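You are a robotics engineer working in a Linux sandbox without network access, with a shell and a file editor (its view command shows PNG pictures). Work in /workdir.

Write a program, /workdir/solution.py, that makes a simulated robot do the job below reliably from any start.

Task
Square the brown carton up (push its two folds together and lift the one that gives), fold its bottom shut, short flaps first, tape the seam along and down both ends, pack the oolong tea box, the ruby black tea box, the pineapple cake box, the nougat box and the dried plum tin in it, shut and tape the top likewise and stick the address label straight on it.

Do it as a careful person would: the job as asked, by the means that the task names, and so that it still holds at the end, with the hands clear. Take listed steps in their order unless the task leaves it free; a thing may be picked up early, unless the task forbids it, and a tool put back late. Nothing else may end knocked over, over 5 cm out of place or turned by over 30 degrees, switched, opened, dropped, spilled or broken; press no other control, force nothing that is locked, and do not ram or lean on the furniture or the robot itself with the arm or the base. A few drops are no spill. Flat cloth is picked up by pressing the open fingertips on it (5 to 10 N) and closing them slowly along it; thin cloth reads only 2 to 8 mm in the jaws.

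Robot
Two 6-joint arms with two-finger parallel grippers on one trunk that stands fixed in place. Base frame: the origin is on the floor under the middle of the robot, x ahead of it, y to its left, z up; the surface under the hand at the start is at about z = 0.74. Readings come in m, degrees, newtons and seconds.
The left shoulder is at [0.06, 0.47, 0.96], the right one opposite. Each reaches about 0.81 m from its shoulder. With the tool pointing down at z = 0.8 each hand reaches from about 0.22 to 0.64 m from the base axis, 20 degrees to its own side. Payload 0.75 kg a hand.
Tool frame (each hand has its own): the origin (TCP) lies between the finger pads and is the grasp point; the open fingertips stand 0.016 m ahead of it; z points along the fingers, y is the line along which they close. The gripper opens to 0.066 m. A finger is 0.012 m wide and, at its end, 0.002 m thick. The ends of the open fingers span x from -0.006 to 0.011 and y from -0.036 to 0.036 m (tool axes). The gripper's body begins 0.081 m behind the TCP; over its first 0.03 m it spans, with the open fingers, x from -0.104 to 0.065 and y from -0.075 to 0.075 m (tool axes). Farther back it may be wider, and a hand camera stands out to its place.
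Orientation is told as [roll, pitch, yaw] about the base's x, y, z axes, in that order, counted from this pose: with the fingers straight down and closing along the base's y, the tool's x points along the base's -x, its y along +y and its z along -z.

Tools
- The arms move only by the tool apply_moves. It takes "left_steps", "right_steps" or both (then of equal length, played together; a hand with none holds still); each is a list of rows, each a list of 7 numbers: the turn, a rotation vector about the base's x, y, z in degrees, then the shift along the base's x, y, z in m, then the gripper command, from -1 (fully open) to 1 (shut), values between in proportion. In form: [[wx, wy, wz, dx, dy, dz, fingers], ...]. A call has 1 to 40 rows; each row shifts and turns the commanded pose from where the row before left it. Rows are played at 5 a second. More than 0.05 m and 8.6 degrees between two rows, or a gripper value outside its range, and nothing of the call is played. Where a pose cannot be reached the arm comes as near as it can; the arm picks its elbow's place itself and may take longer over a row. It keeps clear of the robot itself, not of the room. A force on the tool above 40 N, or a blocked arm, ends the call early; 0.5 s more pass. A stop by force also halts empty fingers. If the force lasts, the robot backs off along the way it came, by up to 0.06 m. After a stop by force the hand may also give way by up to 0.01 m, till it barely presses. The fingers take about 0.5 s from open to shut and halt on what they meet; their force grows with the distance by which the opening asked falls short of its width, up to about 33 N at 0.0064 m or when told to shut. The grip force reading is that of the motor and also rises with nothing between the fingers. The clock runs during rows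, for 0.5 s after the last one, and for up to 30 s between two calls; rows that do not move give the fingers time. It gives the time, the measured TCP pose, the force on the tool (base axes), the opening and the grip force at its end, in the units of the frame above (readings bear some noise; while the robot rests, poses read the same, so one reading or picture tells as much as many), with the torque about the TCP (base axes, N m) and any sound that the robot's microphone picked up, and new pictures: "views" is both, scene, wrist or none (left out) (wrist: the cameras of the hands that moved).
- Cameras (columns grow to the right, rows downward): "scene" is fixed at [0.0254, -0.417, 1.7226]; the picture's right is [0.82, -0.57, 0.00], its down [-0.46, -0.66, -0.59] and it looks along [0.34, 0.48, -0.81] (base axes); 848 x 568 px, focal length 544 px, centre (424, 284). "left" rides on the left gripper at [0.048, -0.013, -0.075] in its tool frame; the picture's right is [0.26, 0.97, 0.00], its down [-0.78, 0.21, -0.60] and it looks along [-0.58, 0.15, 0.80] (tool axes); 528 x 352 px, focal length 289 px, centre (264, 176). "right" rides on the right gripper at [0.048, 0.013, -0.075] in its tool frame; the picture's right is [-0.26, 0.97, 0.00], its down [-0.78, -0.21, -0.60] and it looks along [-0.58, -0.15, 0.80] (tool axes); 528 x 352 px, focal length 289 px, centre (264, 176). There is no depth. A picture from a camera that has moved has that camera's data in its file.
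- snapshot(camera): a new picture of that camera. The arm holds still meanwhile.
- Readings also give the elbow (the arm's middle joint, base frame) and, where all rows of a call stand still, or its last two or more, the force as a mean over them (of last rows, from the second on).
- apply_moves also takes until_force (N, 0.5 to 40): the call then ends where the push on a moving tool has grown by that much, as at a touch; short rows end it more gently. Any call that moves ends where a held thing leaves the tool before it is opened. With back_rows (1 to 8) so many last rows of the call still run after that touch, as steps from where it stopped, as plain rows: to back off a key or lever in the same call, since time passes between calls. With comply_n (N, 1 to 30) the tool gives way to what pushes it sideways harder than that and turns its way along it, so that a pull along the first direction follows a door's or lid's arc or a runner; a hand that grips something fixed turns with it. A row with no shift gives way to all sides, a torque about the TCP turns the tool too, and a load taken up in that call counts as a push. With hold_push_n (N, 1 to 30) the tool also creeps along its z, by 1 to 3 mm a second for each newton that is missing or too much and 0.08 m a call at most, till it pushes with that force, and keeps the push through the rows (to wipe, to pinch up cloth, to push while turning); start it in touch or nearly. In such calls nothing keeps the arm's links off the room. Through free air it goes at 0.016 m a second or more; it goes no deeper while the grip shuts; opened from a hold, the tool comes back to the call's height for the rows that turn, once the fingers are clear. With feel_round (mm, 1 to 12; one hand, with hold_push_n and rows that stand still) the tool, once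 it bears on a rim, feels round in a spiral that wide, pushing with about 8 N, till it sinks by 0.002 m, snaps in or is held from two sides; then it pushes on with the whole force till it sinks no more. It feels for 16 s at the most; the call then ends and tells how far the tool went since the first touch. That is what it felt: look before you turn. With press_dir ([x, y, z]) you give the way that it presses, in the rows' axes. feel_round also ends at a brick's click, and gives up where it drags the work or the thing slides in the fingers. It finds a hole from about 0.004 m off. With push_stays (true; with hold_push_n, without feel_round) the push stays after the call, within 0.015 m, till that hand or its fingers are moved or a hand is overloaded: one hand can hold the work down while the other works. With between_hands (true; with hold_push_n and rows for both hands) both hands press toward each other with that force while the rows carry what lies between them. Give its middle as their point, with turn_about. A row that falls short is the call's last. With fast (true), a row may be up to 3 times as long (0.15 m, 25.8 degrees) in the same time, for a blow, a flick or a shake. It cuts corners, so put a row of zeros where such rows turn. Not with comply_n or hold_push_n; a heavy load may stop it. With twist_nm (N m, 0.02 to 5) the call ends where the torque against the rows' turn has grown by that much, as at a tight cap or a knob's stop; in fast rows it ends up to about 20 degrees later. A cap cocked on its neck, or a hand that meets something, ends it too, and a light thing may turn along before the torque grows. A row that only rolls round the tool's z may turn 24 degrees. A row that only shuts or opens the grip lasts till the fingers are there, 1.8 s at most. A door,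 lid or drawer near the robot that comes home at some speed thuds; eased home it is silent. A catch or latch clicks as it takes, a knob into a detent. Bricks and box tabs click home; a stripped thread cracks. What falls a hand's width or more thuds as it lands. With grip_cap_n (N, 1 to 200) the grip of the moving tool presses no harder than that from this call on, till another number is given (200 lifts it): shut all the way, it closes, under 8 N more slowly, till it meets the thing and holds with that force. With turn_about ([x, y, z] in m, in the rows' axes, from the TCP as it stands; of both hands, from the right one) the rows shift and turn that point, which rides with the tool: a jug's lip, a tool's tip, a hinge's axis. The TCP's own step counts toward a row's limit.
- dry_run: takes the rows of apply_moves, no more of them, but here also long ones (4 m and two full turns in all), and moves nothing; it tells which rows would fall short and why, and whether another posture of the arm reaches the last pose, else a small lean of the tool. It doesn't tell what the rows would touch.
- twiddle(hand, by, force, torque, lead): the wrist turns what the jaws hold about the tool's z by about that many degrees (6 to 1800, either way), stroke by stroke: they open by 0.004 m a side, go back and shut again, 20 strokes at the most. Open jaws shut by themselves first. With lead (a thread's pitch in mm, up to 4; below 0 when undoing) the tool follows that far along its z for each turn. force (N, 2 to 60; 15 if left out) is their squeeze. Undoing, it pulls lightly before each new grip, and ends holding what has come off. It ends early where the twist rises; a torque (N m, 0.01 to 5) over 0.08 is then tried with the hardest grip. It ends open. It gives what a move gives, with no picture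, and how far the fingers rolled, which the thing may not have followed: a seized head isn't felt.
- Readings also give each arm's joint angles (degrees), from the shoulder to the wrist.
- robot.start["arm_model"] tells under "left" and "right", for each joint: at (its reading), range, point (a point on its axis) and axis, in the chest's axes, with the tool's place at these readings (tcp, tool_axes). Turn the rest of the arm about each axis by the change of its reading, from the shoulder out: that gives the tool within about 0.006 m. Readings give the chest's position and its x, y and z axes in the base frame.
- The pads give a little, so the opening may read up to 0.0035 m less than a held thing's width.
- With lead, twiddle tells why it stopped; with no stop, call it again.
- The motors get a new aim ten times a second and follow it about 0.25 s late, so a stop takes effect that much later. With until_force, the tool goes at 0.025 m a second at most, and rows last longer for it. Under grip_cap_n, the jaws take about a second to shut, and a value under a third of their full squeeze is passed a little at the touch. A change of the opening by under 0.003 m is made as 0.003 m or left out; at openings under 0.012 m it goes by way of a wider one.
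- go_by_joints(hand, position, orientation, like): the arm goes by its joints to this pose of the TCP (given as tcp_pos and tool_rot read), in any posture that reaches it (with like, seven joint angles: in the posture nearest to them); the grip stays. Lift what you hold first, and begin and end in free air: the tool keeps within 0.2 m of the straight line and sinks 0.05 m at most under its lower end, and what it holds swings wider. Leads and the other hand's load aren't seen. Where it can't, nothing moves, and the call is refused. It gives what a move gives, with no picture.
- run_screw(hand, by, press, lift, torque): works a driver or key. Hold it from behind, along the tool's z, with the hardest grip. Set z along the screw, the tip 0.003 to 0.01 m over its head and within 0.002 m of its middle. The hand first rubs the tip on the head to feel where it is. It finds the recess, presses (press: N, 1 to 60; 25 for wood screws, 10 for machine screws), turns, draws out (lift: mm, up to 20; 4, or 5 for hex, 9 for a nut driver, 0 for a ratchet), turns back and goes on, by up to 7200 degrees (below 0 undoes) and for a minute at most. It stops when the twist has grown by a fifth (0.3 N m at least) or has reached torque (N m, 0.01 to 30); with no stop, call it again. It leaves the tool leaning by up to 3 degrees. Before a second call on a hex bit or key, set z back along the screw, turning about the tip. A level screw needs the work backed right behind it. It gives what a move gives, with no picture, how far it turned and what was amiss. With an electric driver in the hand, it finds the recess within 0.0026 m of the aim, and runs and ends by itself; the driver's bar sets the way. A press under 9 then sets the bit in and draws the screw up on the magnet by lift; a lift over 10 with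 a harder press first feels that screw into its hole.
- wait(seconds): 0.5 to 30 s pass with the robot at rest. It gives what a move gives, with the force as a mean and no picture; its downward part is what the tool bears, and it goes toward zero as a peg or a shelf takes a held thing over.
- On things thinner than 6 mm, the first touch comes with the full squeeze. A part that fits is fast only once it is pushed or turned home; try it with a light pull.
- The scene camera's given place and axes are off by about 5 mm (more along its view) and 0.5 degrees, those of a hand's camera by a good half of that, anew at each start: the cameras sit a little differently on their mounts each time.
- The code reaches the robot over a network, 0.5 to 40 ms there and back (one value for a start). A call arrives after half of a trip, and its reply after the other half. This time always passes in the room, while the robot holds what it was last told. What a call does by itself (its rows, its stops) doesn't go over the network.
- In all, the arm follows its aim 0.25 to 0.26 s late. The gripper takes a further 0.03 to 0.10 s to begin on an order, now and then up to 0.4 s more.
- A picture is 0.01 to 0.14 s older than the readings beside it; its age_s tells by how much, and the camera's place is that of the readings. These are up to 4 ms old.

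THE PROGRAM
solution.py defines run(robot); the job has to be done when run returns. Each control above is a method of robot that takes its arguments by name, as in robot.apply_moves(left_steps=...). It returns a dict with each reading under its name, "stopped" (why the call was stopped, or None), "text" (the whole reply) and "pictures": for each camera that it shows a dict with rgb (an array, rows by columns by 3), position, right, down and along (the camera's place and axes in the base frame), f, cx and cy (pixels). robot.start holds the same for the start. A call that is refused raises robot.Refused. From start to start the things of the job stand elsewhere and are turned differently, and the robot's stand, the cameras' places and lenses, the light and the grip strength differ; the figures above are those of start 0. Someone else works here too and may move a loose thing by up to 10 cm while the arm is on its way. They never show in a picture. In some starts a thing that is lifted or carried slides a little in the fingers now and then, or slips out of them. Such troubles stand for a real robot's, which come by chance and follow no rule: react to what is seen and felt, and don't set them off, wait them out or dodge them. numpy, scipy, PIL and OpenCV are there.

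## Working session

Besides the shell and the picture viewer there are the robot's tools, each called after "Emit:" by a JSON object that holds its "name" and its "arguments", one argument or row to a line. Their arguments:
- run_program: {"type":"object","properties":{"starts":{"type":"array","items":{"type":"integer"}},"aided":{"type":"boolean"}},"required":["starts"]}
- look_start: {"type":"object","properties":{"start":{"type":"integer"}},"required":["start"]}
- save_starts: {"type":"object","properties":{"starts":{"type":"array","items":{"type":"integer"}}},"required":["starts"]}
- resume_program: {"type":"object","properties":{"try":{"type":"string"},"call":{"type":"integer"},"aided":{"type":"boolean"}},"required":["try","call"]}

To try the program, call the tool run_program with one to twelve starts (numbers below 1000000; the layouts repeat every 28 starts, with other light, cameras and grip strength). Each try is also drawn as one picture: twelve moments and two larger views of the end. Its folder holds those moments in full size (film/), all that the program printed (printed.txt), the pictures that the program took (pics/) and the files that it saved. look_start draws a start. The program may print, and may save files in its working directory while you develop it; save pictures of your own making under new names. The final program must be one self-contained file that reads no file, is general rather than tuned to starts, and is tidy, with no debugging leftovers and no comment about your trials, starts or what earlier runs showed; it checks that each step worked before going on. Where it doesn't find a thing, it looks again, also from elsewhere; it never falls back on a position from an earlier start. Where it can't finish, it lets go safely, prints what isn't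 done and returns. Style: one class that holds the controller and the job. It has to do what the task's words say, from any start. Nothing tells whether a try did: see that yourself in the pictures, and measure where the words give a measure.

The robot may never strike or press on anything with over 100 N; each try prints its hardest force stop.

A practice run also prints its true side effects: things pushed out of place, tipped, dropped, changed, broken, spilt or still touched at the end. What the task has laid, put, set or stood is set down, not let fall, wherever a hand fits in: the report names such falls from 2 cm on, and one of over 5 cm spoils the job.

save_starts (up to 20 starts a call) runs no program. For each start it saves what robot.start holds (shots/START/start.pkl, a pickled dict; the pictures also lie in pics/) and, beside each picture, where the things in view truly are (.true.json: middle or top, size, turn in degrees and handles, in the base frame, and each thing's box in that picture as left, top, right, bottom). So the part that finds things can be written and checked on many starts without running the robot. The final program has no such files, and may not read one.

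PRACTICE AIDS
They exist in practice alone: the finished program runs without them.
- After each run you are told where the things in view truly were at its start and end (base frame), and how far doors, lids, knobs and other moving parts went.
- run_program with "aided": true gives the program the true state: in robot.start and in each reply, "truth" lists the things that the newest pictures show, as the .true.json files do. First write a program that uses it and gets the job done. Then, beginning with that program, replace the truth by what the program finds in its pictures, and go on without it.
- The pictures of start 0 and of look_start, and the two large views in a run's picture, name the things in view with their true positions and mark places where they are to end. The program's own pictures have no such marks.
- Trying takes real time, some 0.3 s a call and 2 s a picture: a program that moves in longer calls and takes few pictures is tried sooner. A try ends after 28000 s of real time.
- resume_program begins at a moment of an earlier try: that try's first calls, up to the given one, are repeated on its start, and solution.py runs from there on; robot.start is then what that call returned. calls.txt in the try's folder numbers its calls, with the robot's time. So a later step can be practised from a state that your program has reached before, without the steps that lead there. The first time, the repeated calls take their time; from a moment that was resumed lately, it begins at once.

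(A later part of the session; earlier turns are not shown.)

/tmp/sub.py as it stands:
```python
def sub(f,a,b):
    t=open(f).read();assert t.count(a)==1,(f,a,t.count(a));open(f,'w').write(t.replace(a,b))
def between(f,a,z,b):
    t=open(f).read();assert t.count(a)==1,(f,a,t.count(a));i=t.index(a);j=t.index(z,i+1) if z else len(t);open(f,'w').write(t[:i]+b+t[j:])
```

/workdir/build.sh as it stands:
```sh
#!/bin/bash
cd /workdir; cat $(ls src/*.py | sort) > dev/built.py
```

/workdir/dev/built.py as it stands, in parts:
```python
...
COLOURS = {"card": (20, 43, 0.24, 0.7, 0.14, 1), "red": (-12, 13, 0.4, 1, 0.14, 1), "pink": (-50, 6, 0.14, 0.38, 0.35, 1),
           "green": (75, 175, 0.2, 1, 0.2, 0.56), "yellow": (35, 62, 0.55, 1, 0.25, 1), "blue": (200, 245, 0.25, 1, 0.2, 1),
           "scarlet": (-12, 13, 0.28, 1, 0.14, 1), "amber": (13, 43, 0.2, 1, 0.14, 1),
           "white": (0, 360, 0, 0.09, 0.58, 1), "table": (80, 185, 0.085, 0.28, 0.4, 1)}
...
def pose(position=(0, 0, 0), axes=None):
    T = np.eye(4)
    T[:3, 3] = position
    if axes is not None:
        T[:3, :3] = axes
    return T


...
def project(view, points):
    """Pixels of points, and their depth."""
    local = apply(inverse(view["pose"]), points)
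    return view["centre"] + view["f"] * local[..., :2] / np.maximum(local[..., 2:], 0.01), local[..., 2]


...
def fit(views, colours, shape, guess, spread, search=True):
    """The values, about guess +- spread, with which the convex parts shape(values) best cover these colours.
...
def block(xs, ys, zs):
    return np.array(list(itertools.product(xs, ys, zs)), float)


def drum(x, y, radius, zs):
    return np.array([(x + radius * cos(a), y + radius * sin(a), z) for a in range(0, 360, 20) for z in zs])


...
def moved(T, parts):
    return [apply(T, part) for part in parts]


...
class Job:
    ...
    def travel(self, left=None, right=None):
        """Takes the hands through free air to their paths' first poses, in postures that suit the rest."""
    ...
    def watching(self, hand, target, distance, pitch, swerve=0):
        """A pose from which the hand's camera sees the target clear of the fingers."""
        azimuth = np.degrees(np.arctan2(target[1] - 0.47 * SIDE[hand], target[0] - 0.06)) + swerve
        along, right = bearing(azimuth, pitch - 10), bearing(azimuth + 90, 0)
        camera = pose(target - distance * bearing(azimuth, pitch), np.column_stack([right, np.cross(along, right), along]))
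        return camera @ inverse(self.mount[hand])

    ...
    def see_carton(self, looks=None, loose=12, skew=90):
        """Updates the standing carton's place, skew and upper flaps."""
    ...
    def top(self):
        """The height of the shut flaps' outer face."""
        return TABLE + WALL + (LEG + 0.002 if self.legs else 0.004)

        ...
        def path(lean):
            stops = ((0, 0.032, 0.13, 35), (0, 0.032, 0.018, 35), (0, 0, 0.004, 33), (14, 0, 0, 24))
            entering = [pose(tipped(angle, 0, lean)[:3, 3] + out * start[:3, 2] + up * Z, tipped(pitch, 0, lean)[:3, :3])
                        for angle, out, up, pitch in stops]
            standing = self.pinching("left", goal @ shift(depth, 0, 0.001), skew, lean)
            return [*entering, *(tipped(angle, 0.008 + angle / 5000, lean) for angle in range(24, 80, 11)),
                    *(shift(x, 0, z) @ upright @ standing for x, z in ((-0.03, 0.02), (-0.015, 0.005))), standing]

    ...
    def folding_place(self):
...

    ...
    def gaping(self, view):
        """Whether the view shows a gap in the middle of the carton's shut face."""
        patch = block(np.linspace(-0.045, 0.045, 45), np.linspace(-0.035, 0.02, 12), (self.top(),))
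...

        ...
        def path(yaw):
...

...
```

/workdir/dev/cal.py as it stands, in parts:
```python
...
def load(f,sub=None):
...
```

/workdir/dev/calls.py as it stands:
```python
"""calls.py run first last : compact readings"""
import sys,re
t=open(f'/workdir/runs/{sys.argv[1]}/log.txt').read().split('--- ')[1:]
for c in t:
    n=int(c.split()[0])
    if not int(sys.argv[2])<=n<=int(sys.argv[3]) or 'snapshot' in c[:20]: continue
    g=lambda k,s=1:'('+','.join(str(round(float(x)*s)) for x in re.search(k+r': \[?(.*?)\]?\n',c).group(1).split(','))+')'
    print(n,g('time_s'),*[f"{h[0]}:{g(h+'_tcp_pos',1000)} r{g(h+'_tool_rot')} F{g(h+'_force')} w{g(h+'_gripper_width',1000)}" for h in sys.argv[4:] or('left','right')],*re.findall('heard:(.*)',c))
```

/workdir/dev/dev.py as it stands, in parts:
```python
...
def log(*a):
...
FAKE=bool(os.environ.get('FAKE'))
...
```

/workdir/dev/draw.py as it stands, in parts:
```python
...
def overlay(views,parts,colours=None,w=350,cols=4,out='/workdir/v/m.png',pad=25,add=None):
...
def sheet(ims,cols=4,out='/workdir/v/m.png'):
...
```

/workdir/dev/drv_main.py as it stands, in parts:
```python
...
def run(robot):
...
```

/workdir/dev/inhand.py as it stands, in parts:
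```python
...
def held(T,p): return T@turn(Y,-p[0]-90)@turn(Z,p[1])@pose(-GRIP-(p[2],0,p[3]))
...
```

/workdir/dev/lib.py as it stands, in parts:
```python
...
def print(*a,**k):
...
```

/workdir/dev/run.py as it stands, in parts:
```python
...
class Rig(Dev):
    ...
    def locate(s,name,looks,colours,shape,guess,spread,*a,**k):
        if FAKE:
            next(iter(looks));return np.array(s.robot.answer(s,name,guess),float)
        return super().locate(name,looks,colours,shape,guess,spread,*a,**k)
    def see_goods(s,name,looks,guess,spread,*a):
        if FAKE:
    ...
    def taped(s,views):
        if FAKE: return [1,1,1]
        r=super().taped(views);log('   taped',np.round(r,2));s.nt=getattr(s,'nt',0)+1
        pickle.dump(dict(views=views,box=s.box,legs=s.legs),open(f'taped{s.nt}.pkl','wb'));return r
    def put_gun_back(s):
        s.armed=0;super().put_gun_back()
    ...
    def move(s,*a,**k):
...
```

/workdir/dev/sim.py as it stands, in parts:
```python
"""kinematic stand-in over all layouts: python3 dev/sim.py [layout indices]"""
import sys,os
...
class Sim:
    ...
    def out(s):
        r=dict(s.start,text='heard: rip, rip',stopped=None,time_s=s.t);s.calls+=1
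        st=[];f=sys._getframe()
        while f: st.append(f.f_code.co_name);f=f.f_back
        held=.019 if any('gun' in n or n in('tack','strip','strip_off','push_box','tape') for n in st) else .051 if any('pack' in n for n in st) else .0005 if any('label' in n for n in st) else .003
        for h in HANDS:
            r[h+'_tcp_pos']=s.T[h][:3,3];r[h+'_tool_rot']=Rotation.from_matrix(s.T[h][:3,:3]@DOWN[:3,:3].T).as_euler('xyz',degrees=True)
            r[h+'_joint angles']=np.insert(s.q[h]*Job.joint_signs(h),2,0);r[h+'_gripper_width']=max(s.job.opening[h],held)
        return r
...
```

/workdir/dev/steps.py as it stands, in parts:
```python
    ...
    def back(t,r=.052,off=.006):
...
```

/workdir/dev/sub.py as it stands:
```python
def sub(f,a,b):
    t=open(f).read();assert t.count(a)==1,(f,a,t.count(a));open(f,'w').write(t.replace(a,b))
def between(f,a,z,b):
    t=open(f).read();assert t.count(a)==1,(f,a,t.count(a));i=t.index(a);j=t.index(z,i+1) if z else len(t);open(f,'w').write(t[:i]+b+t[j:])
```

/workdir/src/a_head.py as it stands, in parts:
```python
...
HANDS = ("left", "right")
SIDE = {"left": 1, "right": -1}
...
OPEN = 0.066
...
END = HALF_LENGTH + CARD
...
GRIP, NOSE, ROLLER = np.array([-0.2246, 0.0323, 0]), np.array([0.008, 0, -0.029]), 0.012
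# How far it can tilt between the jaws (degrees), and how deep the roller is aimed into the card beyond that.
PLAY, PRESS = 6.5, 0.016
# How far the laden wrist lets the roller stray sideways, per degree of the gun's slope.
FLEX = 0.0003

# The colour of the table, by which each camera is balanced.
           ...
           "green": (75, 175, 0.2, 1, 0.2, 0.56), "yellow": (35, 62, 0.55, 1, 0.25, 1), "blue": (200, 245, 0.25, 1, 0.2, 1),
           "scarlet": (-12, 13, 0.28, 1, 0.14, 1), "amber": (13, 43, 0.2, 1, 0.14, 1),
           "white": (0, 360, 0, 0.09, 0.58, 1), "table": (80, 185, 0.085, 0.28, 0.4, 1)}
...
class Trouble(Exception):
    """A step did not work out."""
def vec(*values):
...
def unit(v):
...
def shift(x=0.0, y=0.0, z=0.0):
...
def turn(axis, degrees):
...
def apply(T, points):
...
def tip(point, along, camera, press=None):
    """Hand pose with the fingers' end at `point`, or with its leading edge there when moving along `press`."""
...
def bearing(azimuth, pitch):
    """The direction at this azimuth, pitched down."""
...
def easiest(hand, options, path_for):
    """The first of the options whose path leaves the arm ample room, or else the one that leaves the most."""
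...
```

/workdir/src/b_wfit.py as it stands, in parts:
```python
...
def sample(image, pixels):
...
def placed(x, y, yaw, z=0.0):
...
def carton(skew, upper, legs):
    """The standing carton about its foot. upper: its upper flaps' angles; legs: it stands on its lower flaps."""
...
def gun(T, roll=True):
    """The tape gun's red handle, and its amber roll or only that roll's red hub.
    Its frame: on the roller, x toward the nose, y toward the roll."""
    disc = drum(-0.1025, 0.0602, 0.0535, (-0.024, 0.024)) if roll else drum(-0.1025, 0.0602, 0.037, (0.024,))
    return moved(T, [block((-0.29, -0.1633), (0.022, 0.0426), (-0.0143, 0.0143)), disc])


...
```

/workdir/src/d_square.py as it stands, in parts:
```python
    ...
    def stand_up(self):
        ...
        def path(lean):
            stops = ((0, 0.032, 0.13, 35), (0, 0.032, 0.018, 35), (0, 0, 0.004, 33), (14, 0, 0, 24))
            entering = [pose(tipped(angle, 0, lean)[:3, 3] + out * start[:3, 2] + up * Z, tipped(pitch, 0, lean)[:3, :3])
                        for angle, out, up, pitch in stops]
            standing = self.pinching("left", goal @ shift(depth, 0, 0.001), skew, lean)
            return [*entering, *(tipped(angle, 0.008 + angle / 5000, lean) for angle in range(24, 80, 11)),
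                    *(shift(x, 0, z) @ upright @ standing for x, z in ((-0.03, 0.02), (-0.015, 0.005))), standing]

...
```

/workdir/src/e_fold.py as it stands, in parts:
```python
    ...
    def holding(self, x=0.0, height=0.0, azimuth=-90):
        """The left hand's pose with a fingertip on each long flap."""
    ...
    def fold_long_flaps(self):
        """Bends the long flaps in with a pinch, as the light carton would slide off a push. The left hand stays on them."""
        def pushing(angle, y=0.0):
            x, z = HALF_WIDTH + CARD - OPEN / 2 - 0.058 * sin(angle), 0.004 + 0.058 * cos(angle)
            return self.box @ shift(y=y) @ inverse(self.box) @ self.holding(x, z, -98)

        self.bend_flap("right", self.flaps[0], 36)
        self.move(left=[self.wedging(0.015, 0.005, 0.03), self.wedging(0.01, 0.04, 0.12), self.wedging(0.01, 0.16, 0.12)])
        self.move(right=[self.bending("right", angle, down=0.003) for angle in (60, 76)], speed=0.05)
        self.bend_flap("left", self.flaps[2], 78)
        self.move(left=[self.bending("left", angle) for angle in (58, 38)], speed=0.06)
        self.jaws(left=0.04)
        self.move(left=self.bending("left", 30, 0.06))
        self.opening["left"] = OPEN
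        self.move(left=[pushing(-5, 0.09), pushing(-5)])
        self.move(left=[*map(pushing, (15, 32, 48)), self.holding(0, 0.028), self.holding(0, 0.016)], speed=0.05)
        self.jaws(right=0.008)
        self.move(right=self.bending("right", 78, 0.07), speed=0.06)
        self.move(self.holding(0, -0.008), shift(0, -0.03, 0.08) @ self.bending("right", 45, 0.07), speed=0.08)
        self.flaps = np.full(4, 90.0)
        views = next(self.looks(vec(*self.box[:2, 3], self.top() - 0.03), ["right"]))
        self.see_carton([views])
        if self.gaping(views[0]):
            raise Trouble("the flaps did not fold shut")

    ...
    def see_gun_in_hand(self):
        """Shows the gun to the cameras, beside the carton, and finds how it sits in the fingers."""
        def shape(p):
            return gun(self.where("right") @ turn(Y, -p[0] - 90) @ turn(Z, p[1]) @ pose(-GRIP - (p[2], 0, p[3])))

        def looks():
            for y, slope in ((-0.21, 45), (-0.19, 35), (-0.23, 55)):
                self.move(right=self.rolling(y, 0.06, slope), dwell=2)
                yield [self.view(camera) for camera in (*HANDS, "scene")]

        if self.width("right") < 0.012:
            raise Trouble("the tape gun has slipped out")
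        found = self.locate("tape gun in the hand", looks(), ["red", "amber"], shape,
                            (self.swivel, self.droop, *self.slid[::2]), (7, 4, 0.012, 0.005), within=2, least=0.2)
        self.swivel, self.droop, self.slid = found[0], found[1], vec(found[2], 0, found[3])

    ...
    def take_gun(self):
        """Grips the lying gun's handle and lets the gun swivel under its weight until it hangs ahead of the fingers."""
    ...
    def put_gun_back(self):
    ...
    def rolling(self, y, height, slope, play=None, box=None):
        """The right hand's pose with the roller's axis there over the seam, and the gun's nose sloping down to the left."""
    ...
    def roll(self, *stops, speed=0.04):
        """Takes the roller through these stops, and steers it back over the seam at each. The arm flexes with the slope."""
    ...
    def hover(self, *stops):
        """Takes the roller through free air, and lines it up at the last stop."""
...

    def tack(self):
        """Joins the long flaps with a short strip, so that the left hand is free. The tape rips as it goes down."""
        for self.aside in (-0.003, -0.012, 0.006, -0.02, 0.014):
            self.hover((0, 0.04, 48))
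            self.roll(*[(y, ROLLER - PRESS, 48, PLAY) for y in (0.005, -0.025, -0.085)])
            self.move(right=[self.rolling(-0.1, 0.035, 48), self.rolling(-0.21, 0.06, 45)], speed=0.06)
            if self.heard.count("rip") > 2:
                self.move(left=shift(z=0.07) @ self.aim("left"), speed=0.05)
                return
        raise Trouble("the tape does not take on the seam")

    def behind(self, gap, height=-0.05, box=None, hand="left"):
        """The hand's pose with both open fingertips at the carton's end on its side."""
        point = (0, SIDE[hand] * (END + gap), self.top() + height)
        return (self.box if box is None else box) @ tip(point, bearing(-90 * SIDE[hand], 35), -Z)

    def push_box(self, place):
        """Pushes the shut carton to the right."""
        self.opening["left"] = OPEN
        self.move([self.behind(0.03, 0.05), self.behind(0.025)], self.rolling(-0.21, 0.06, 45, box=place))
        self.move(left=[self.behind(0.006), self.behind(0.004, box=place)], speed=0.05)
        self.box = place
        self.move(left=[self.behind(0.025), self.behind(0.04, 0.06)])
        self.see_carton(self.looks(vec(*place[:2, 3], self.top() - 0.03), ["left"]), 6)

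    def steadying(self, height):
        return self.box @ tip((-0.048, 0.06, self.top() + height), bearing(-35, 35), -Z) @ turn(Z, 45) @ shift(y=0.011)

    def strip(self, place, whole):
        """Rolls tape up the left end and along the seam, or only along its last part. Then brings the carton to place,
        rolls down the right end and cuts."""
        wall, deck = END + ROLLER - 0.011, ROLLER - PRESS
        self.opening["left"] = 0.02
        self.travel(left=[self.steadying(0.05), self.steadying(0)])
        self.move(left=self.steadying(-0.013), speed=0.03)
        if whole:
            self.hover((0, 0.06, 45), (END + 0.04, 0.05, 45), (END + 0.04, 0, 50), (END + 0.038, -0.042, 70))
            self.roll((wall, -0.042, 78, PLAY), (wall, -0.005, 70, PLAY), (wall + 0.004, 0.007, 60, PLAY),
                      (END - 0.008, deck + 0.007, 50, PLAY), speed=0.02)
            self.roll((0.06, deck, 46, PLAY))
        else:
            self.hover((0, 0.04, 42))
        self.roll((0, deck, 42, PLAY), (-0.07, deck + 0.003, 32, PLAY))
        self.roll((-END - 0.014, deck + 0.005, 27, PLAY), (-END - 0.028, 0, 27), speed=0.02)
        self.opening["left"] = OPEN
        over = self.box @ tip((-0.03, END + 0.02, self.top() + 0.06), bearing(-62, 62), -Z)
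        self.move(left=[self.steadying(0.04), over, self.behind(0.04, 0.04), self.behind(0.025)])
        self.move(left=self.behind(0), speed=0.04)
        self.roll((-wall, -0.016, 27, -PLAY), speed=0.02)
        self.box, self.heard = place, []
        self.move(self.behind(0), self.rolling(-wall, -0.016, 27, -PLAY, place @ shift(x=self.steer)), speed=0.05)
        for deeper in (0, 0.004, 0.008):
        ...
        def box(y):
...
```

```bash
cd /workdir && cat > /tmp/ih2.py <<'E'
import sys;sys.path.insert(0,'/workdir/dev')
from inhand import *
import built
C=pickle.load(open('/tmp/inhand.pkl','rb'))
COLOURS['maroon']=(-14,12,0.4,1,0.04,1);COLOURS['orange']=(17,38,0.62,1,0.25,1)
def model(T,r=.004,e=-.29):
    h=[block((e+a,-0.1633),(0.022+b,0.0426-b),(-0.0143+c,0.0143-c)) for a,b,c in((0,r,r),(r,0,r),(r,r,0),(.3*r,.3*r,r),(r,.3*r,.3*r),(.3*r,r,.3*r))]
    return moved(T,[np.concatenate(h),drum(-0.1025,0.0602,0.0535,(-0.024,0.024))])
ims=[]
for f in C:
    if '07' in f['name'][:2] and '078' not in f['name']: continue
    out=f['name']+' '
    for vs in ([1],[0,1,2]):
        p,q,sd=fit([f['views'][k] for k in vs],['maroon','orange'],lambda p:model(held(f['T'],p)),(-29,-2,-.018,-.006),(6,3,.007,.007))
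        out+=f"{I(p*(1,1,1000,1000))} q{q:.2f} err{I((held(f['T'],p)[:3,3]-f['G'][:3,3])*1000)} | "
    print(out)
    if f['name'] in('089_start0/fit024','093_start2/fit012','093_start2/fit018','093_start9/fit012'):
        overlay(f['views'],model(held(f['T'],p)),['maroon','orange'],add=ims,w=260,pad=10)
sheet(ims,6)
E
python3 /tmp/ih2.py
```

```text
078_start0/fit003 (-23,0,-15,-11) q0.53 err(8,3,0) | (-23,0,-13,-11) q0.47 err(6,2,1) | 
078_start0/fit004 (-29,0,-12,-12) q0.52 err(8,0,0) | (-30,0,-9,-12) q0.50 err(3,-1,3) | 
078_start0/fit006 (-32,-1,-13,-13) q0.59 err(1,1,3) | (-32,-1,-13,-13) q0.50 err(0,1,3) | 
078_start0/fit009 (-36,-4,-10,-17) q0.40 err(-14,3,8) | (-33,-4,-14,-17) q0.33 err(-4,4,4) | 
078_start0/fit012 (-35,-4,-13,-18) q0.40 err(-11,4,8) | (-33,-4,-14,-15) q0.30 err(-5,5,9) | 
080_start0/fit003 (-32,0,-14,-14) q0.63 err(-5,-3,6) | (-32,-1,-14,-14) q0.56 err(-2,-3,5) | 
080_start0/fit005 (-32,-1,-14,-13) q0.63 err(-5,0,6) | (-31,-1,-14,-14) q0.55 err(-2,-1,6) | 
081_start0/fit003 (-37,0,-11,-17) q0.64 err(-7,-3,6) | (-36,-1,-12,-17) q0.53 err(-2,-3,5) | 
081_start0/fit005 (-36,0,-12,-17) q0.70 err(-6,0,7) | (-36,-1,-12,-18) q0.64 err(-3,-1,7) | 
081_start0/fit008 (-36,-4,-13,-22) q0.48 err(-11,3,8) | (-32,-7,-15,-19) q0.46 err(2,-6,4) | 
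084_start0/fit003 (-32,0,-20,-4) q0.70 err(-2,-1,6) | (-33,0,-20,-4) q0.59 err(-2,-1,6) | 
084_start0/fit005 (-33,0,-21,-4) q0.69 err(-4,-1,5) | (-33,0,-20,-5) q0.61 err(-5,-1,5) | 
089_start0/fit024 (-30,0,-15,-1) q0.64 err(0,0,4) | (-30,0,-15,-1) q0.56 err(0,0,4) | 
089_start0/fit026 (-30,0,-15,-1) q0.60 err(-2,0,4) | (-30,0,-15,-1) q0.55 err(-2,0,4) | 
093_start1/fit015 (-29,0,-17,-3) q0.57 err(5,2,5) | (-29,0,-17,-3) q0.55 err(5,2,5) | 
093_start2/fit012 (-27,0,-20,-3) q0.53 err(9,2,4) | (-27,0,-20,-3) q0.43 err(8,2,4) | 
093_start2/fit014 (-27,0,-20,-2) q0.55 err(10,1,3) | (-27,0,-20,-2) q0.43 err(10,1,3) | 
093_start2/fit016 (-28,-5,-22,-6) q0.55 err(2,5,4) | (-28,-5,-22,-6) q0.53 err(4,5,4) | 
093_start2/fit018 (-28,1,-21,-3) q0.45 err(-10,9,9) | (-23,-1,-22,-3) q0.41 err(10,2,2) | 
093_start2/fit020 (-23,-2,-23,-4) q0.58 err(10,2,1) | (-23,-2,-23,-4) q0.52 err(10,2,1) | 
093_start9/fit012 (-26,0,-19,-1) q0.61 err(-4,5,5) | (-26,0,-20,-1) q0.51 err(-3,5,5) | 
```

View /workdir/v/m.png

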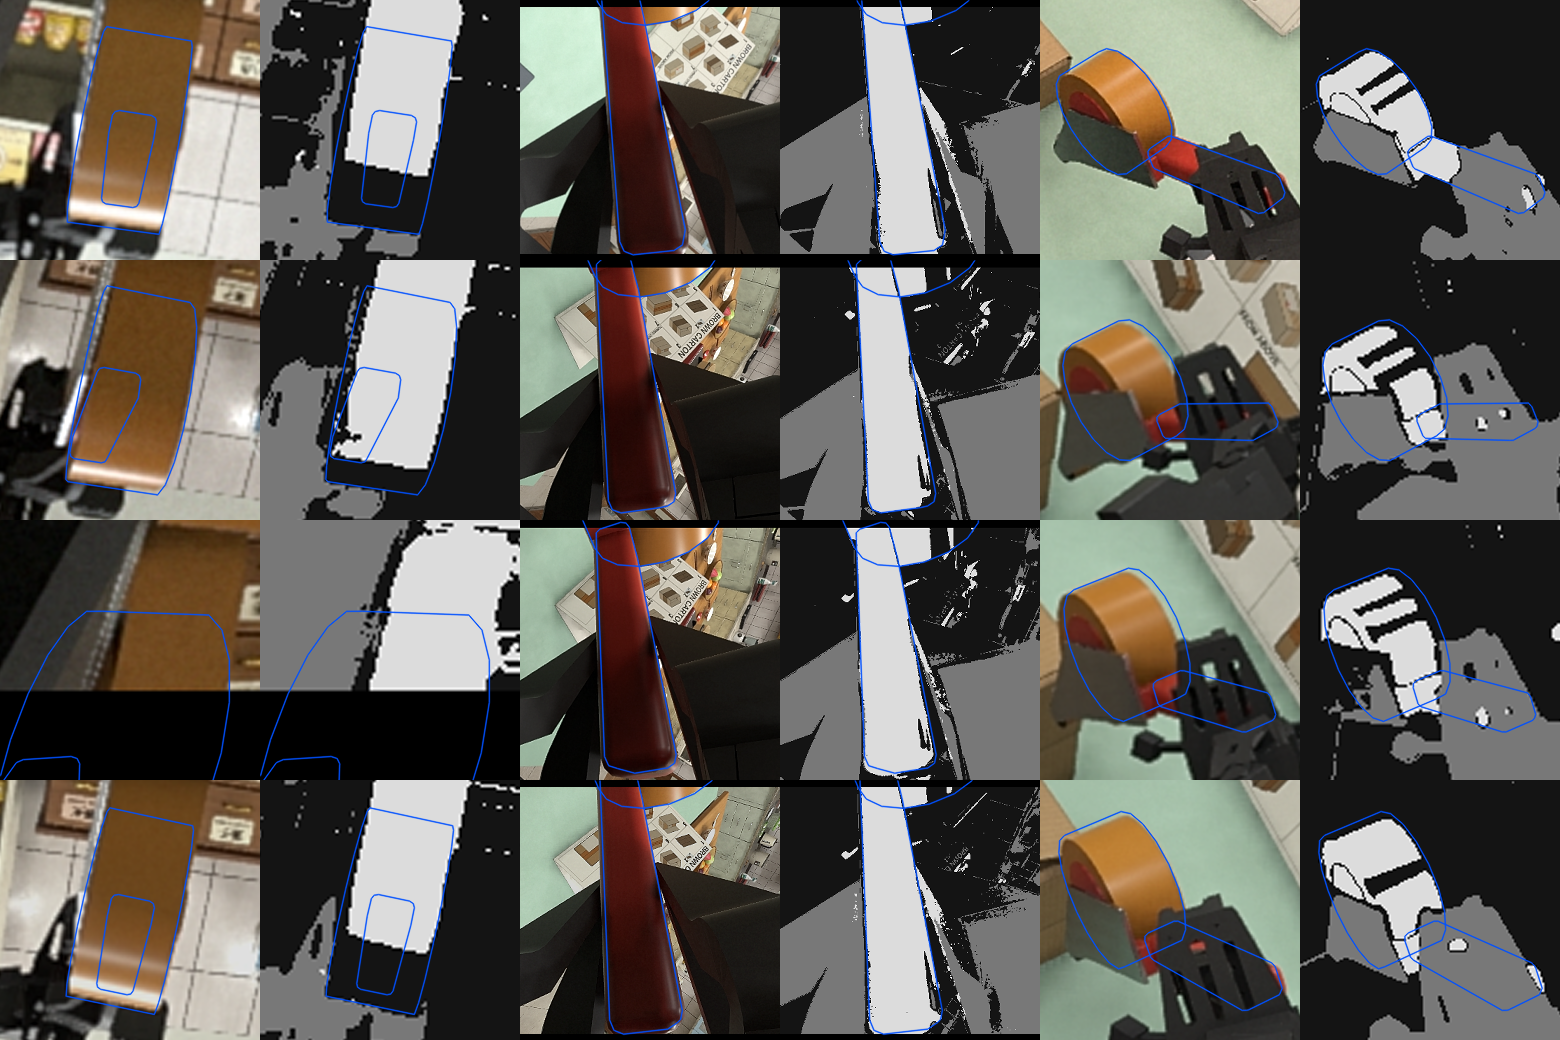

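```bash
cd /workdir && cat > /tmp/ih3.py <<'E'
import sys;sys.path.insert(0,'/workdir/dev')
from inhand import *
import built
C=pickle.load(open('/tmp/inhand.pkl','rb'))
COLOURS['maroon']=(-14,12,0.4,1,0.04,1);COLOURS['orange']=(17,38,0.6,1,0.25,1)
def model(T,r=.003,e=-.29):
    h=[block((e+a,-0.1633),(0.022+b,0.0426-b),(-0.0143+c,0.0143-c)) for a,b,c in((0,r,r),(r,0,r),(r,r,0))]
    return moved(T,[np.concatenate(h),drum(-0.1025,0.0602,0.0535,(-0.024,0.024))])
for f in C:
    out=f['name']+' '
    p,q,sd=max((fit(f['views'],['maroon','orange'],lambda p:model(held(f['T'],p)),(-29,-2,-.018,-.006),(6,3,.007,.007),s) for s in(0,1)),key=lambda r:r[1])
    G=held(f['T'],p);out+=f"{I(p*(1,1,1000,1000))} q{q:.2f} err{I((G[:3,3]-f['G'][:3,3])*1000)} | "
    for vs in([0,2],[0],[2]):
        d,q,sd=fit([f['views'][k] for k in vs],['orange','maroon'],lambda d:model(G@pose(d)),(0,0,0),(.003,.003,.005),False)
        out+=f"d{I(d*1000)} q{q:.2f} err{I(((G@pose(d))[:3,3]-f['G'][:3,3])*1000)} | "
    print(out)
E
python3 /tmp/ih3.py
```

```text
072_start0/fit003 (-26,0,-11,-13) q0.55 err(3,1,3) | d(-1,-2,0) q0.43 err(4,-1,2) | d(0,0,0) q0.25 err(3,1,3) | d(-1,-2,0) q0.51 err(4,-1,2) | 
072_start0/fit005 (-26,-1,-12,-13) q0.56 err(3,2,3) | d(-2,-2,1) q0.43 err(3,-1,3) | d(1,-1,-1) q0.27 err(2,2,1) | d(-1,-1,1) q0.51 err(4,0,3) | 
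076_start0/fit003 (-27,0,-14,-12) q0.52 err(-4,0,6) | d(0,-1,1) q0.40 err(-3,-1,6) | d(0,0,0) q0.18 err(-3,0,6) | d(0,-1,1) q0.52 err(-3,-1,6) | 
076_start0/fit005 (-27,0,-14,-11) q0.53 err(-5,-1,6) | d(-1,0,1) q0.55 err(-4,-2,7) | d(0,0,0) q0.23 err(-5,-1,6) | d(0,-1,1) q0.64 err(-3,-2,6) | 
077_start0/fit004 (-26,0,-14,-11) q0.52 err(-3,-2,5) | d(0,-1,0) q0.40 err(-3,-2,5) | d(0,0,0) q0.19 err(-3,-2,5) | d(0,-1,0) q0.49 err(-3,-2,5) | 
077_start0/fit005 (-32,0,-14,-12) q0.56 err(-3,-2,6) | d(0,-1,1) q0.44 err(-2,-2,5) | d(0,0,3) q0.19 err(0,-1,6) | d(0,-1,0) q0.56 err(-2,-2,6) | 
078_start0/fit003 (-24,0,-12,-12) q0.45 err(2,2,2) | d(0,-3,2) q0.39 err(4,1,0) | d(0,0,-2) q0.07 err(0,2,2) | d(-1,-2,1) q0.48 err(3,1,2) | 
078_start0/fit004 (-30,0,-10,-13) q0.49 err(2,0,2) | d(-1,-1,0) q0.40 err(2,-1,3) | d(0,0,0) q0.25 err(2,0,2) | d(-1,-1,0) q0.47 err(3,-1,2) | 
078_start0/fit006 (-33,-1,-13,-14) q0.51 err(-2,1,4) | d(-2,-1,1) q0.48 err(-1,-1,4) | d(0,0,-2) q0.12 err(-4,1,4) | d(-2,-1,1) q0.65 err(-1,-1,5) | 
078_start0/fit009 (-33,-4,-15,-17) q0.31 err(-4,4,4) | d(-2,-2,1) q0.41 err(-4,1,4) | d(0,0,1) q0.13 err(-3,4,4) | d(-2,-2,0) q0.53 err(-4,1,4) | 
078_start0/fit012 (-35,-4,-14,-17) q0.31 err(-10,5,9) | d(-2,-2,0) q0.38 err(-9,2,9) | d(0,0,3) q0.10 err(-7,5,9) | d(-2,-2,0) q0.54 err(-9,2,9) | 
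079_start0/fit003 (-29,0,-8,-14) q0.57 err(-1,0,4) | d(-1,-1,0) q0.43 err(-1,-2,4) | d(0,0,0) q0.29 err(-2,0,4) | d(-1,-2,1) q0.46 err(-1,-2,4) | 
080_start0/fit003 (-32,-1,-14,-15) q0.57 err(-2,-3,5) | d(0,-1,0) q0.50 err(-2,-4,4) | d(0,0,0) q0.33 err(-2,-3,5) | d(0,-1,0) q0.56 err(-2,-4,5) | 
080_start0/fit005 (-32,-1,-14,-15) q0.58 err(-2,-1,6) | d(0,0,1) q0.53 err(-2,-1,6) | d(0,0,-1) q0.24 err(-3,-1,6) | d(0,0,1) q0.62 err(-2,-1,6) | 
081_start0/fit003 (-37,0,-11,-18) q0.54 err(-7,-3,6) | d(0,-2,2) q0.38 err(-5,-4,5) | d(0,0,-2) q0.08 err(-9,-3,7) | d(-1,-1,1) q0.53 err(-6,-4,6) | 
081_start0/fit005 (-36,0,-12,-19) q0.65 err(-4,0,7) | d(0,0,0) q0.53 err(-3,0,6) | d(0,0,-1) q0.12 err(-4,0,6) | d(0,0,0) q0.61 err(-3,0,6) | 
081_start0/fit008 (-32,-7,-15,-19) q0.46 err(3,-7,3) | d(0,0,0) q0.64 err(3,-7,3) | d(0,0,-1) q0.23 err(2,-7,3) | d(0,0,0) q0.77 err(3,-7,4) | 
084_start0/fit003 (-33,0,-20,-5) q0.62 err(-2,-1,6) | d(0,-1,0) q0.50 err(-1,-1,5) | d(0,0,0) q0.28 err(-2,-1,6) | d(0,-1,0) q0.55 err(-1,-1,5) | 
084_start0/fit005 (-33,0,-20,-5) q0.63 err(-3,-1,5) | d(0,0,1) q0.54 err(-3,-2,5) | d(0,0,-1) q0.26 err(-4,-2,6) | d(0,0,1) q0.61 err(-3,-2,5) | 
089_start0/fit024 (-30,0,-15,-2) q0.52 err(-1,0,3) | d(-1,-1,0) q0.46 err(0,-2,3) | d(0,0,0) q0.29 err(-1,0,3) | d(-1,-1,1) q0.52 err(0,-1,3) | 
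089_start0/fit026 (-30,0,-14,-2) q0.58 err(-1,0,5) | d(-1,-1,0) q0.44 err(-1,-1,4) | d(0,0,-1) q0.18 err(-2,0,4) | d(-1,-1,0) q0.51 err(-1,-1,4) | 
093_start1/fit015 (-30,0,-17,-5) q0.54 err(4,2,5) | d(0,0,0) q0.42 err(4,1,5) | d(0,0,0) q0.45 err(4,1,5) | d(0,0,0) q0.00 err(4,2,5) | 
093_start2/fit012 (-28,0,-20,-4) q0.44 err(7,2,4) | d(0,-1,-1) q0.33 err(5,1,3) | d(0,0,-1) q0.24 err(6,2,3) | d(0,-1,-1) q0.35 err(5,1,3) | 
093_start2/fit014 (-27,0,-20,-3) q0.41 err(8,1,3) | d(0,-2,0) q0.20 err(8,-1,2) | d(0,0,0) q0.14 err(8,1,4) | d(0,-2,-3) q0.38 err(5,0,2) | 
093_start2/fit016 (-28,-5,-22,-7) q0.51 err(2,6,4) | d(1,0,1) q0.18 err(3,6,4) | d(0,0,1) q0.14 err(4,6,4) | d(0,0,-1) q0.17 err(2,6,4) | 
093_start2/fit018 (-24,-1,-21,-4) q0.41 err(7,2,4) | d(0,-2,-1) q0.28 err(5,1,2) | d(0,0,1) q0.08 err(8,2,3) | d(0,-2,-2) q0.38 err(5,1,2) | 
093_start2/fit020 (-24,-2,-21,-5) q0.49 err(5,1,3) | d(0,-1,-2) q0.22 err(3,1,3) | d(0,0,0) q0.00 err(5,1,3) | d(0,-1,-2) q0.29 err(3,1,3) | 
093_start9/fit012 (-26,0,-19,-2) q0.54 err(-2,5,5) | d(0,-4,-1) q0.48 err(-3,2,3) | d(0,0,1) q0.38 err(-2,5,5) | d(-1,-4,-2) q0.60 err(-4,2,3) | 
```

```bash
cd /workdir && python3 dev/calls.py 093_start2 150 200 right | cut -c1-200; python3 dev/calls.py 093_start2 170 190 left | cut -c1-200
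```

```text
151 (271) r:(387,-103,1145) r(46,-18,-21) F(-3,-5,-8) w(22)
152 (272) r:(384,-105,1148) r(46,-17,-21) F(4,4,-2) w(22)
153 (273) r:(378,-112,1156) r(46,-17,-21) F(5,5,-1) w(22)
154 (274) r:(378,-112,1156) r(46,-17,-21) F(0,-1,-3) w(22)
155 (276) r:(376,-108,1134) r(42,-20,-21) F(0,-2,6) w(22)  rip
156 (277) r:(374,-135,1132) r(42,-20,-21) F(4,4,6) w(22)  rip
157 (279) r:(375,-194,1132) r(43,-19,-21) F(4,4,4) w(22)  rip
158 (282) r:(384,-324,1176) r(52,-16,-22) F(1,1,-8) w(22)  snap
159 (284) r:(384,-325,1177) r(52,-16,-22) F(0,1,-7) w(22)
160 (287) r:(348,-477,1183) r(53,-16,-24) F(-2,2,-7) w(22)
161 (292) r:(349,-477,1183) r(53,-16,-24) F(-2,1,-6) w(22)
162 (293) r:(349,-477,1184) r(53,-16,-24) F(-2,2,-6) w(22)
163 (296) r:(349,-477,1184) r(53,-16,-24) F(-1,1,-5) w(22)
164 (297) r:(349,-477,1184) r(53,-16,-24) F(-2,1,-5) w(22)
167 (299) r:(364,-478,1183) r(52,-16,-26) F(-4,1,-8) w(22)
172 (302) r:(364,-478,1183) r(52,-16,-26) F(-2,0,-6) w(22)
173 (305) r:(365,-478,1184) r(52,-16,-26) F(-3,0,-7) w(22)
174 (310) r:(384,-30,1114) r(25,-28,-17) F(-4,-6,-9) w(22)
175 (310) r:(387,-30,1111) r(24,-28,-18) F(-3,-6,-8) w(22)
176 (312) r:(381,-26,1120) r(9,-29,-10) F(-4,-6,-10) w(23)  rip
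177 (315) r:(389,-58,1147) r(17,-28,-14) F(4,13,2) w(23)
178 (318) r:(390,-98,1147) r(27,-25,-19) F(4,8,0) w(23)
179 (321) r:(382,-147,1128) r(39,-21,-25) F(4,9,0) w(23)  rip
180 (323) r:(378,-209,1122) r(44,-20,-27) F(3,4,4) w(23)
181 (326) r:(369,-279,1111) r(49,-18,-28) F(4,2,3) w(23)  snap, rip
182 (329) r:(363,-373,1086) r(60,-14,-30) F(0,2,2) w(23)  rip, rip
183 (333) r:(361,-445,1070) r(64,-13,-31) F(-2,3,-5) w(22)  rip, rip, rip
184 (334) r:(357,-458,1068) r(70,-10,-32) F(2,1,-2) w(22)
185 (341) r:(356,-458,1067) r(70,-9,-32) F(0,1,-2) w(22)
186 (342) r:(356,-458,1067) r(70,-9,-32) F(0,1,-3) w(22)
187 (344) r:(360,-442,1053) r(74,-10,-34) F(-1,-14,0) w(23)
188 (348) r:(359,-281,1048) r(74,-9,-32) F(-4,-12,-3) w(23)
189 (350) r:(358,-278,1064) r(73,-9,-31) F(1,-9,-8) w(23)
190 (351) r:(356,-279,1039) r(73,-10,-31) F(0,-11,-1) w(23)
191 (353) r:(359,-280,1016) r(74,-9,-32) F(0,-11,1) w(23)
192 (357) r:(356,-275,1062) r(73,-10,-31) F(1,-11,-7) w(23)
193 (359) r:(354,-275,1038) r(73,-10,-31) F(0,-11,-1) w(24)
194 (360) r:(357,-278,1016) r(74,-9,-32) F(-1,-10,2) w(24)
195 (364) r:(358,-273,1062) r(73,-10,-32) F(0,-11,-7) w(24)
196 (366) r:(352,-273,1036) r(73,-10,-31) F(0,-11,-2) w(24)
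197 (368) r:(356,-274,1016) r(73,-10,-32) F(0,-10,-1) w(24)
198 (372) r:(357,-190,1089) r(41,-23,-23) F(-3,-11,-2) w(23)  snap
199 (374) r:(358,-249,1068) r(56,-15,-27) F(4,3,-3) w(23)
200 (377) r:(370,-318,1172) r(51,-17,-26) F(-3,0,-8) w(23)
172 (302) l:(343,-52,990) r(46,-35,-97) F(-1,4,1) w(20)
173 (305) l:(344,-52,942) r(49,-36,-99) F(-2,3,11) w(19)
174 (310) l:(344,-52,942) r(49,-36,-99) F(0,1,13) w(19)
175 (310) l:(344,-52,942) r(49,-36,-99) F(-1,2,13) w(19)
176 (312) l:(344,-53,942) r(49,-36,-99) F(0,0,12) w(19)  rip
177 (315) l:(344,-53,942) r(49,-36,-99) F(0,2,13) w(19)
178 (318) l:(344,-53,942) r(49,-36,-99) F(1,2,12) w(19)
179 (321) l:(344,-53,942) r(49,-36,-99) F(0,2,12) w(19)  rip
180 (323) l:(344,-53,942) r(49,-36,-99) F(-1,2,13) w(19)
181 (326) l:(344,-53,942) r(49,-36,-99) F(-1,2,12) w(19)  snap, rip
182 (329) l:(344,-53,942) r(49,-36,-99) F(0,2,13) w(19)  rip, rip
183 (333) l:(344,-53,942) r(49,-36,-99) F(1,3,12) w(19)  rip, rip, rip
184 (334) l:(344,-53,942) r(49,-36,-99) F(0,3,13) w(19)
185 (341) l:(386,25,879) r(0,-55,-94) F(0,0,2) w(66)
186 (342) l:(388,0,882) r(0,-56,-94) F(-4,4,1) w(66)
187 (344) l:(397,7,879) r(1,-55,-94) F(-1,15,1) w(66)
188 (348) l:(383,169,878) r(0,-55,-92) F(5,8,-4) w(66)
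189 (350) l:(382,170,878) r(1,-55,-92) F(4,7,-3) w(66)
190 (351) l:(383,170,878) r(1,-55,-93) F(4,9,-4) w(66)
```

```bash
cd /workdir && python3 - <<'E'
import sys;sys.path.insert(0,'dev')
from sub import *
sub('src/a_head.py','''"scarlet": (-12, 13, 0.28, 1, 0.14, 1), "amber": (13, 43, 0.2, 1, 0.14, 1),''','''"scarlet": (-12, 13, 0.28, 1, 0.14, 1), "maroon": (-14, 12, 0.4, 1, 0.04, 1), "amber": (17, 38, 0.6, 1, 0.25, 1),''')
sub('src/a_head.py','''PLAY, PRESS = 6.5, 0.016
''','''PLAY, PRESS = 6.5, 0.016
# Where the roller is aimed to press on the carton's shut face (height), and on its ends (distance from its middle).
DECK, SIDING = ROLLER - PRESS, END + ROLLER - 0.011
''')
sub('src/b_wfit.py','''    return moved(T, [block((-0.29, -0.1633), (0.022, 0.0426), (-0.0143, 0.0143)), disc])''','''    handle = [block((a - 0.29, -0.1633), (0.022 + b, 0.0426 - b), (c - 0.0143, 0.0143 - c)) for a, b, c in 0.003 * (1 - np.eye(3))]
    return moved(T, [np.concatenate(handle), disc])''')
sub('src/e_fold.py','''        found = self.locate("tape gun in the hand", looks(), ["red", "amber"], shape,
                            (self.swivel, self.droop, *self.slid[::2]), (7, 4, 0.012, 0.005), within=2, least=0.2)''','''        found = self.locate("tape gun in the hand", looks(), ["maroon", "amber"], shape,
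                            (self.swivel, -2, -0.018, -0.006), (6, 3, 0.007, 0.007), within=2, least=0.28)''')
between('src/e_fold.py','''    def tack(self):''',None,'''    def behind(self, gap, height=-0.05, box=None, hand="left"):
        """The hand's pose with both open fingertips at the carton's end on its side."""
        point = (0, SIDE[hand] * (END + gap), self.top() + height)
        return (self.box if box is None else box) @ tip(point, bearing(-90 * SIDE[hand], 35), -Z)

    def steadying(self, height):
        return self.box @ tip((-0.048, 0.06, self.top() + height), bearing(-35, 35), -Z) @ turn(Z, 45) @ shift(y=0.011)

    def slid_to(self, y):
        return placed(self.box[0, 3], y, 0)

    def finish_strip(self, lift, place):
        """Rolls on to the right end, slides the carton to place, rolls down that end and cuts. The left hand rises
        through these poses and backs the carton. Returns whether tape was heard going onto the end."""
        self.roll((-END - 0.014, DECK + 0.005, 27, PLAY), (-END - 0.028, 0, 27), speed=0.02)
        self.opening["left"] = OPEN
        self.move(left=[*lift, self.behind(0.04, 0.04), self.behind(0.025)])
        self.move(left=self.behind(0), speed=0.04)
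        self.roll((-SIDING, -0.016, 27, -PLAY), speed=0.02)
        self.box, self.heard = place, []
        self.move(self.behind(0), self.rolling(-SIDING, -0.016, 27, -PLAY, place @ shift(x=self.steer)), speed=0.05)
        self.roll(*[(-SIDING, height, 27, -PLAY) for height in (0.002, -0.025, -0.05)], speed=0.02)
        self.roll((-SIDING - 0.002, -0.05, 58, -PLAY), (-END - 0.03, -0.045, 45, -PLAY))
        self.move([self.behind(0.025), self.behind(0.04, 0.06)],
                  [self.rolling(-END - 0.05, -0.03, 40), self.rolling(-0.21, 0.06, 45)], speed=0.08)
        return "rip" in self.heard

    def tack(self):
        """Tapes from the middle to the right while the left hand holds the flaps shut. The tape rips as it goes down."""
        for self.aside in (-0.003, -0.012, 0.006, -0.02, 0.014):
            self.hover((0, 0.04, 48))
            self.roll((0.005, DECK, 48, PLAY), (-0.025, DECK, 44, PLAY), (-0.07, DECK + 0.003, 32, PLAY))
            if self.heard.count("rip") > 1:
                self.covered[2] = self.finish_strip([self.holding(0, 0.04)], self.box)
                self.tacked = True
                return
            self.move(right=[self.rolling(-0.09, 0.035, 36), self.rolling(-0.21, 0.06, 45)], speed=0.06)
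            self.see_gun_in_hand()
        raise Trouble("the tape does not take on the seam")

    def push_box(self):
        """Pushes the shut carton to the right, until the gun reaches its left end."""
        place = easiest("right", [self.slid_to(y) for y in np.arange(-0.06, -0.17, -0.01)], lambda box: [
            self.rolling(END, -0.042, 78, PLAY, box), self.rolling(END + 0.04, 0.05, 45, box=box)])
        self.opening["left"] = OPEN
        self.travel(left=[self.behind(0.03, 0.05), self.behind(0.004, box=place)])
        self.move(self.behind(0.025), self.rolling(-0.21, 0.06, 45, box=place))
        self.move(left=[self.behind(0.006), self.behind(0.004, box=place)], speed=0.05)
        self.box = place
        self.move(left=[self.behind(0.025), self.behind(0.04, 0.06)])
        self.see_carton(self.looks(vec(*place[:2, 3], self.top() - 0.03), ["left"]), 6)

    def strip(self):
        """Tapes from the first place that is still bare to the right end, and brings the carton back."""
        if not self.covered[:2].all():
            self.push_box()
        self.see_gun_in_hand()
        self.opening["left"] = 0.02
        self.travel(left=[self.steadying(0.05), self.steadying(0)])
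        self.move(left=self.steadying(-0.013), speed=0.03)
        if not self.covered[0]:
            self.hover((0, 0.06, 45), (END + 0.04, 0.05, 45), (END + 0.04, 0, 50), (END + 0.038, -0.042, 70))
            self.roll((SIDING, -0.042, 78, PLAY), (SIDING, -0.005, 70, PLAY), (SIDING + 0.004, 0.007, 60, PLAY),
                      (END - 0.008, DECK + 0.007, 50, PLAY), speed=0.02)
        elif not self.covered[1]:
            self.hover((0, 0.06, 45), (END - 0.006, 0.04, 46))
            self.roll((END - 0.006, DECK, 46, PLAY))
        else:
            self.hover((0, 0.04, 42))
        self.roll(*[(0.06, DECK, 46, PLAY)][self.covered[:2].all():], (0, DECK, 42, PLAY), (-0.07, DECK + 0.003, 32, PLAY))
        over = self.box @ tip((-0.03, END + 0.02, self.top() + 0.06), bearing(-62, 62), -Z)
        self.covered[2] |= self.finish_strip([self.steadying(0.04), over], self.slid_to(self.folding_place()[1, 3]))

    def taped(self, views):
        """Where along the left end, the seam and the right end the views show tape."""
        down, along = np.arange(0.006, 0.037, 0.005), np.linspace(-0.104, 0.104, 27)
        found = []
        for normal, line in ((Y, END * Y - down[:, None] * Z), (Z, along[:, None] * Y), (-Y, -END * Y - down[:, None] * Z)):
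            points = apply(self.box @ shift(z=self.top()), line[:, None] + vec(-0.012, 0.012, -0.045, 0.045)[:, None] * X)
            found.append(np.zeros(len(line), bool))
            for view in views:
                if unit(view["pose"][:3, 3] - points[0, 0]) @ self.box[:3, :3] @ normal > 0.15:
                    rgb = sample(cv2.GaussianBlur(np.float32(view["rgb"]), (0, 0), 1), project(view, points)[0]) + 1
                    warmth = np.log(rgb[..., 0] / rgb[..., 2])
                    found[-1] |= (warmth[:, :2].min(1) - warmth[:, 2:].max(1) > 0.055) & (warmth[:, 2:].max(1) > 0.25)
        return found

    def inspect_tape(self, hands):
        """Whether these hands' cameras see tape on the left end, the seam and the right end."""
        views = next(self.looks(apply(self.box, self.top() * Z), hands, 0.38))
        self.see_carton([views], 6)
        self.travel(**{hand: [self.watching(hand, apply(self.box, (0, SIDE[hand] * END, self.top() - 0.02)), 0.27, 38)]
                       for hand in hands})
        return np.array([found.mean() for found in self.taped(views + [self.view(hand) for hand in hands])]) > (0.8, 0.92, 0.8)

    def tape(self):
        self.take_gun()
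        if not self.tacked:
            self.tack()
        for offset in (0, 0, -0.007, 0.007):
            self.aside = -0.004 + offset
            self.strip()
            self.covered |= self.inspect_tape(["left"])
            if self.covered.all():
                break
        self.put_gun_back()
        self.covered = self.inspect_tape(HANDS)
        if not self.covered.all():
            raise Trouble("the tape does not cover the seam and both ends")
''')
sub('src/e_fold.py','''        self.flaps = np.full(4, 90.0)
''','''        self.flaps, self.tacked, self.covered = np.full(4, 90.0), False, np.zeros(3, bool)
''')
sub('dev/run.py','''        if FAKE: return [1,1,1]
        r=super().taped(views);log('   taped',np.round(r,2));''','''        if FAKE:
            s.nt=getattr(s,'nt',0)+1
            return np.array(((1,0,0),(1,1,0),(1,1,1))[min(s.nt-1,2) if 'TP' in os.environ else 2])[:,None]
        r=super().taped(views);log('   taped',*[''.join('.#'[int(x)] for x in a) for a in r]);''')
sub('dev/sim.py',"text='heard: rip, rip'","text='heard: rip, rip' if 'TP' not in os.environ or getattr(s.job,'nt',0)>1 or not any('finish' in x.name for x in traceback.extract_stack()) else ''")
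E
./build.sh; cp dev/drv_main.py solution.py; (python3 dev/sim.py 1 16 9 4 2>&1 | cut -c1-900) & (TP=1 python3 dev/sim.py 26 15 24 2>&1| cut -c1-900); wait
```

```text
26 (470,205) dict_values([52, 40]) 0 222s 82 calls {} ["FAILED folded KeyError('rgb') line [1078, 1084]"] 2 swings ['swing l stand_up', 'swing l looks']
15 (420,55) dict_values([28, 40]) 0 217s 81 calls {'stand_up:957lP': (1, '(297,-27,849)')} ["FAILED folded KeyError('rgb') line [1078, 1084]"] 0 swings []
24 (420,155) dict_values([28, 40]) 0 218s 81 calls {'stand_up:957lP': (1, '(297,73,849)')} ["FAILED folded KeyError('rgb') line [1078, 1084]"] 0 swings []
1 (420,102) dict_values([28, 40]) 0 218s 81 calls {'stand_up:957lP': (1, '(297,20,849)')} ["FAILED folded KeyError('rgb') line [1078, 1084]"] 0 swings []
16 (420,205) dict_values([52, 40]) 0 228s 88 calls {'see_lying_carton:839r': (4, '(49,36,35,6,101,-49)')} ["FAILED folded KeyError('rgb') line [1078, 1084]"] 2 swings ['swing l stand_up', 'swing l looks']
9 (520,155) dict_values([52, 40]) 0 222s 82 calls {'see_lying_carton:839r': (3, '(39,36,34,6,102,-49)')} ["FAILED folded KeyError('rgb') line [1078, 1084]"] 2 swings ['swing l stand_up', 'swing l looks']
4 (470,5) dict_values([44, 40]) 0 217s 81 calls {} ["FAILED folded KeyError('rgb') line [1078, 1084]"] 0 swings []
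```

```bash
cd /workdir && python3 - <<'E'
import sys;sys.path.insert(0,'dev')
from sub import *
sub('src/d_square.py','0.008 + angle / 5000','0.016 + angle / 9000')
sub('dev/run.py','''    def put_gun_back(s):''','''    def gaping(s,view):
        if FAKE: return False
        r=super().gaping(view);log('   gaping',r);return r
    def put_gun_back(s):''')
E
./build.sh; (python3 dev/sim.py 1 16 9 4 2>&1 | cut -c1-900) & (TP=1 python3 dev/sim.py 26 15 24 2>&1| cut -c1-900); wait
```

```text
26 (470,205) dict_values([52, 40]) 0 312s 122 calls {} ["FAILED taped TypeError('slice indices must be integers or None or have an __index__ method') line [1264, 1232]"] 2 swings ['swing l stand_up', 'swing l looks']
15 (420,55) dict_values([28, 40]) 0 307s 121 calls {'stand_up:957lP': (1, '(297,-27,849)')} ["FAILED taped TypeError('slice indices must be integers or None or have an __index__ method') line [1264, 1232]"] 0 swings []
24 (420,155) dict_values([28, 40]) 0 309s 121 calls {'stand_up:957lP': (1, '(297,73,849)')} ["FAILED taped TypeError('slice indices must be integers or None or have an __index__ method') line [1264, 1232]"] 0 swings []
1 (420,102) dict_values([28, 40]) 0 308s 121 calls {'stand_up:957lP': (1, '(297,20,849)')} ["FAILED taped TypeError('slice indices must be integers or None or have an __index__ method') line [1264, 1232]"] 0 swings []
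16 (420,205) dict_values([52, 40]) 0 318s 128 calls {'see_lying_carton:839r': (4, '(49,36,35,6,101,-49)')} ["FAILED taped TypeError('slice indices must be integers or None or have an __index__ method') line [1264, 1232]"] 2 swings ['swing l stand_up', 'swing l looks']
9 (520,155) dict_values([52, 40]) 0 311s 122 calls {'see_lying_carton:839r': (3, '(39,36,34,6,102,-49)')} ["FAILED taped TypeError('slice indices must be integers or None or have an __index__ method') line [1264, 1232]"] 2 swings ['swing l stand_up', 'swing l looks']
4 (470,5) dict_values([44, 40]) 0 307s 121 calls {} ["FAILED taped TypeError('slice indices must be integers or None or have an __index__ method') line [1264, 1232]"] 0 swings []
```

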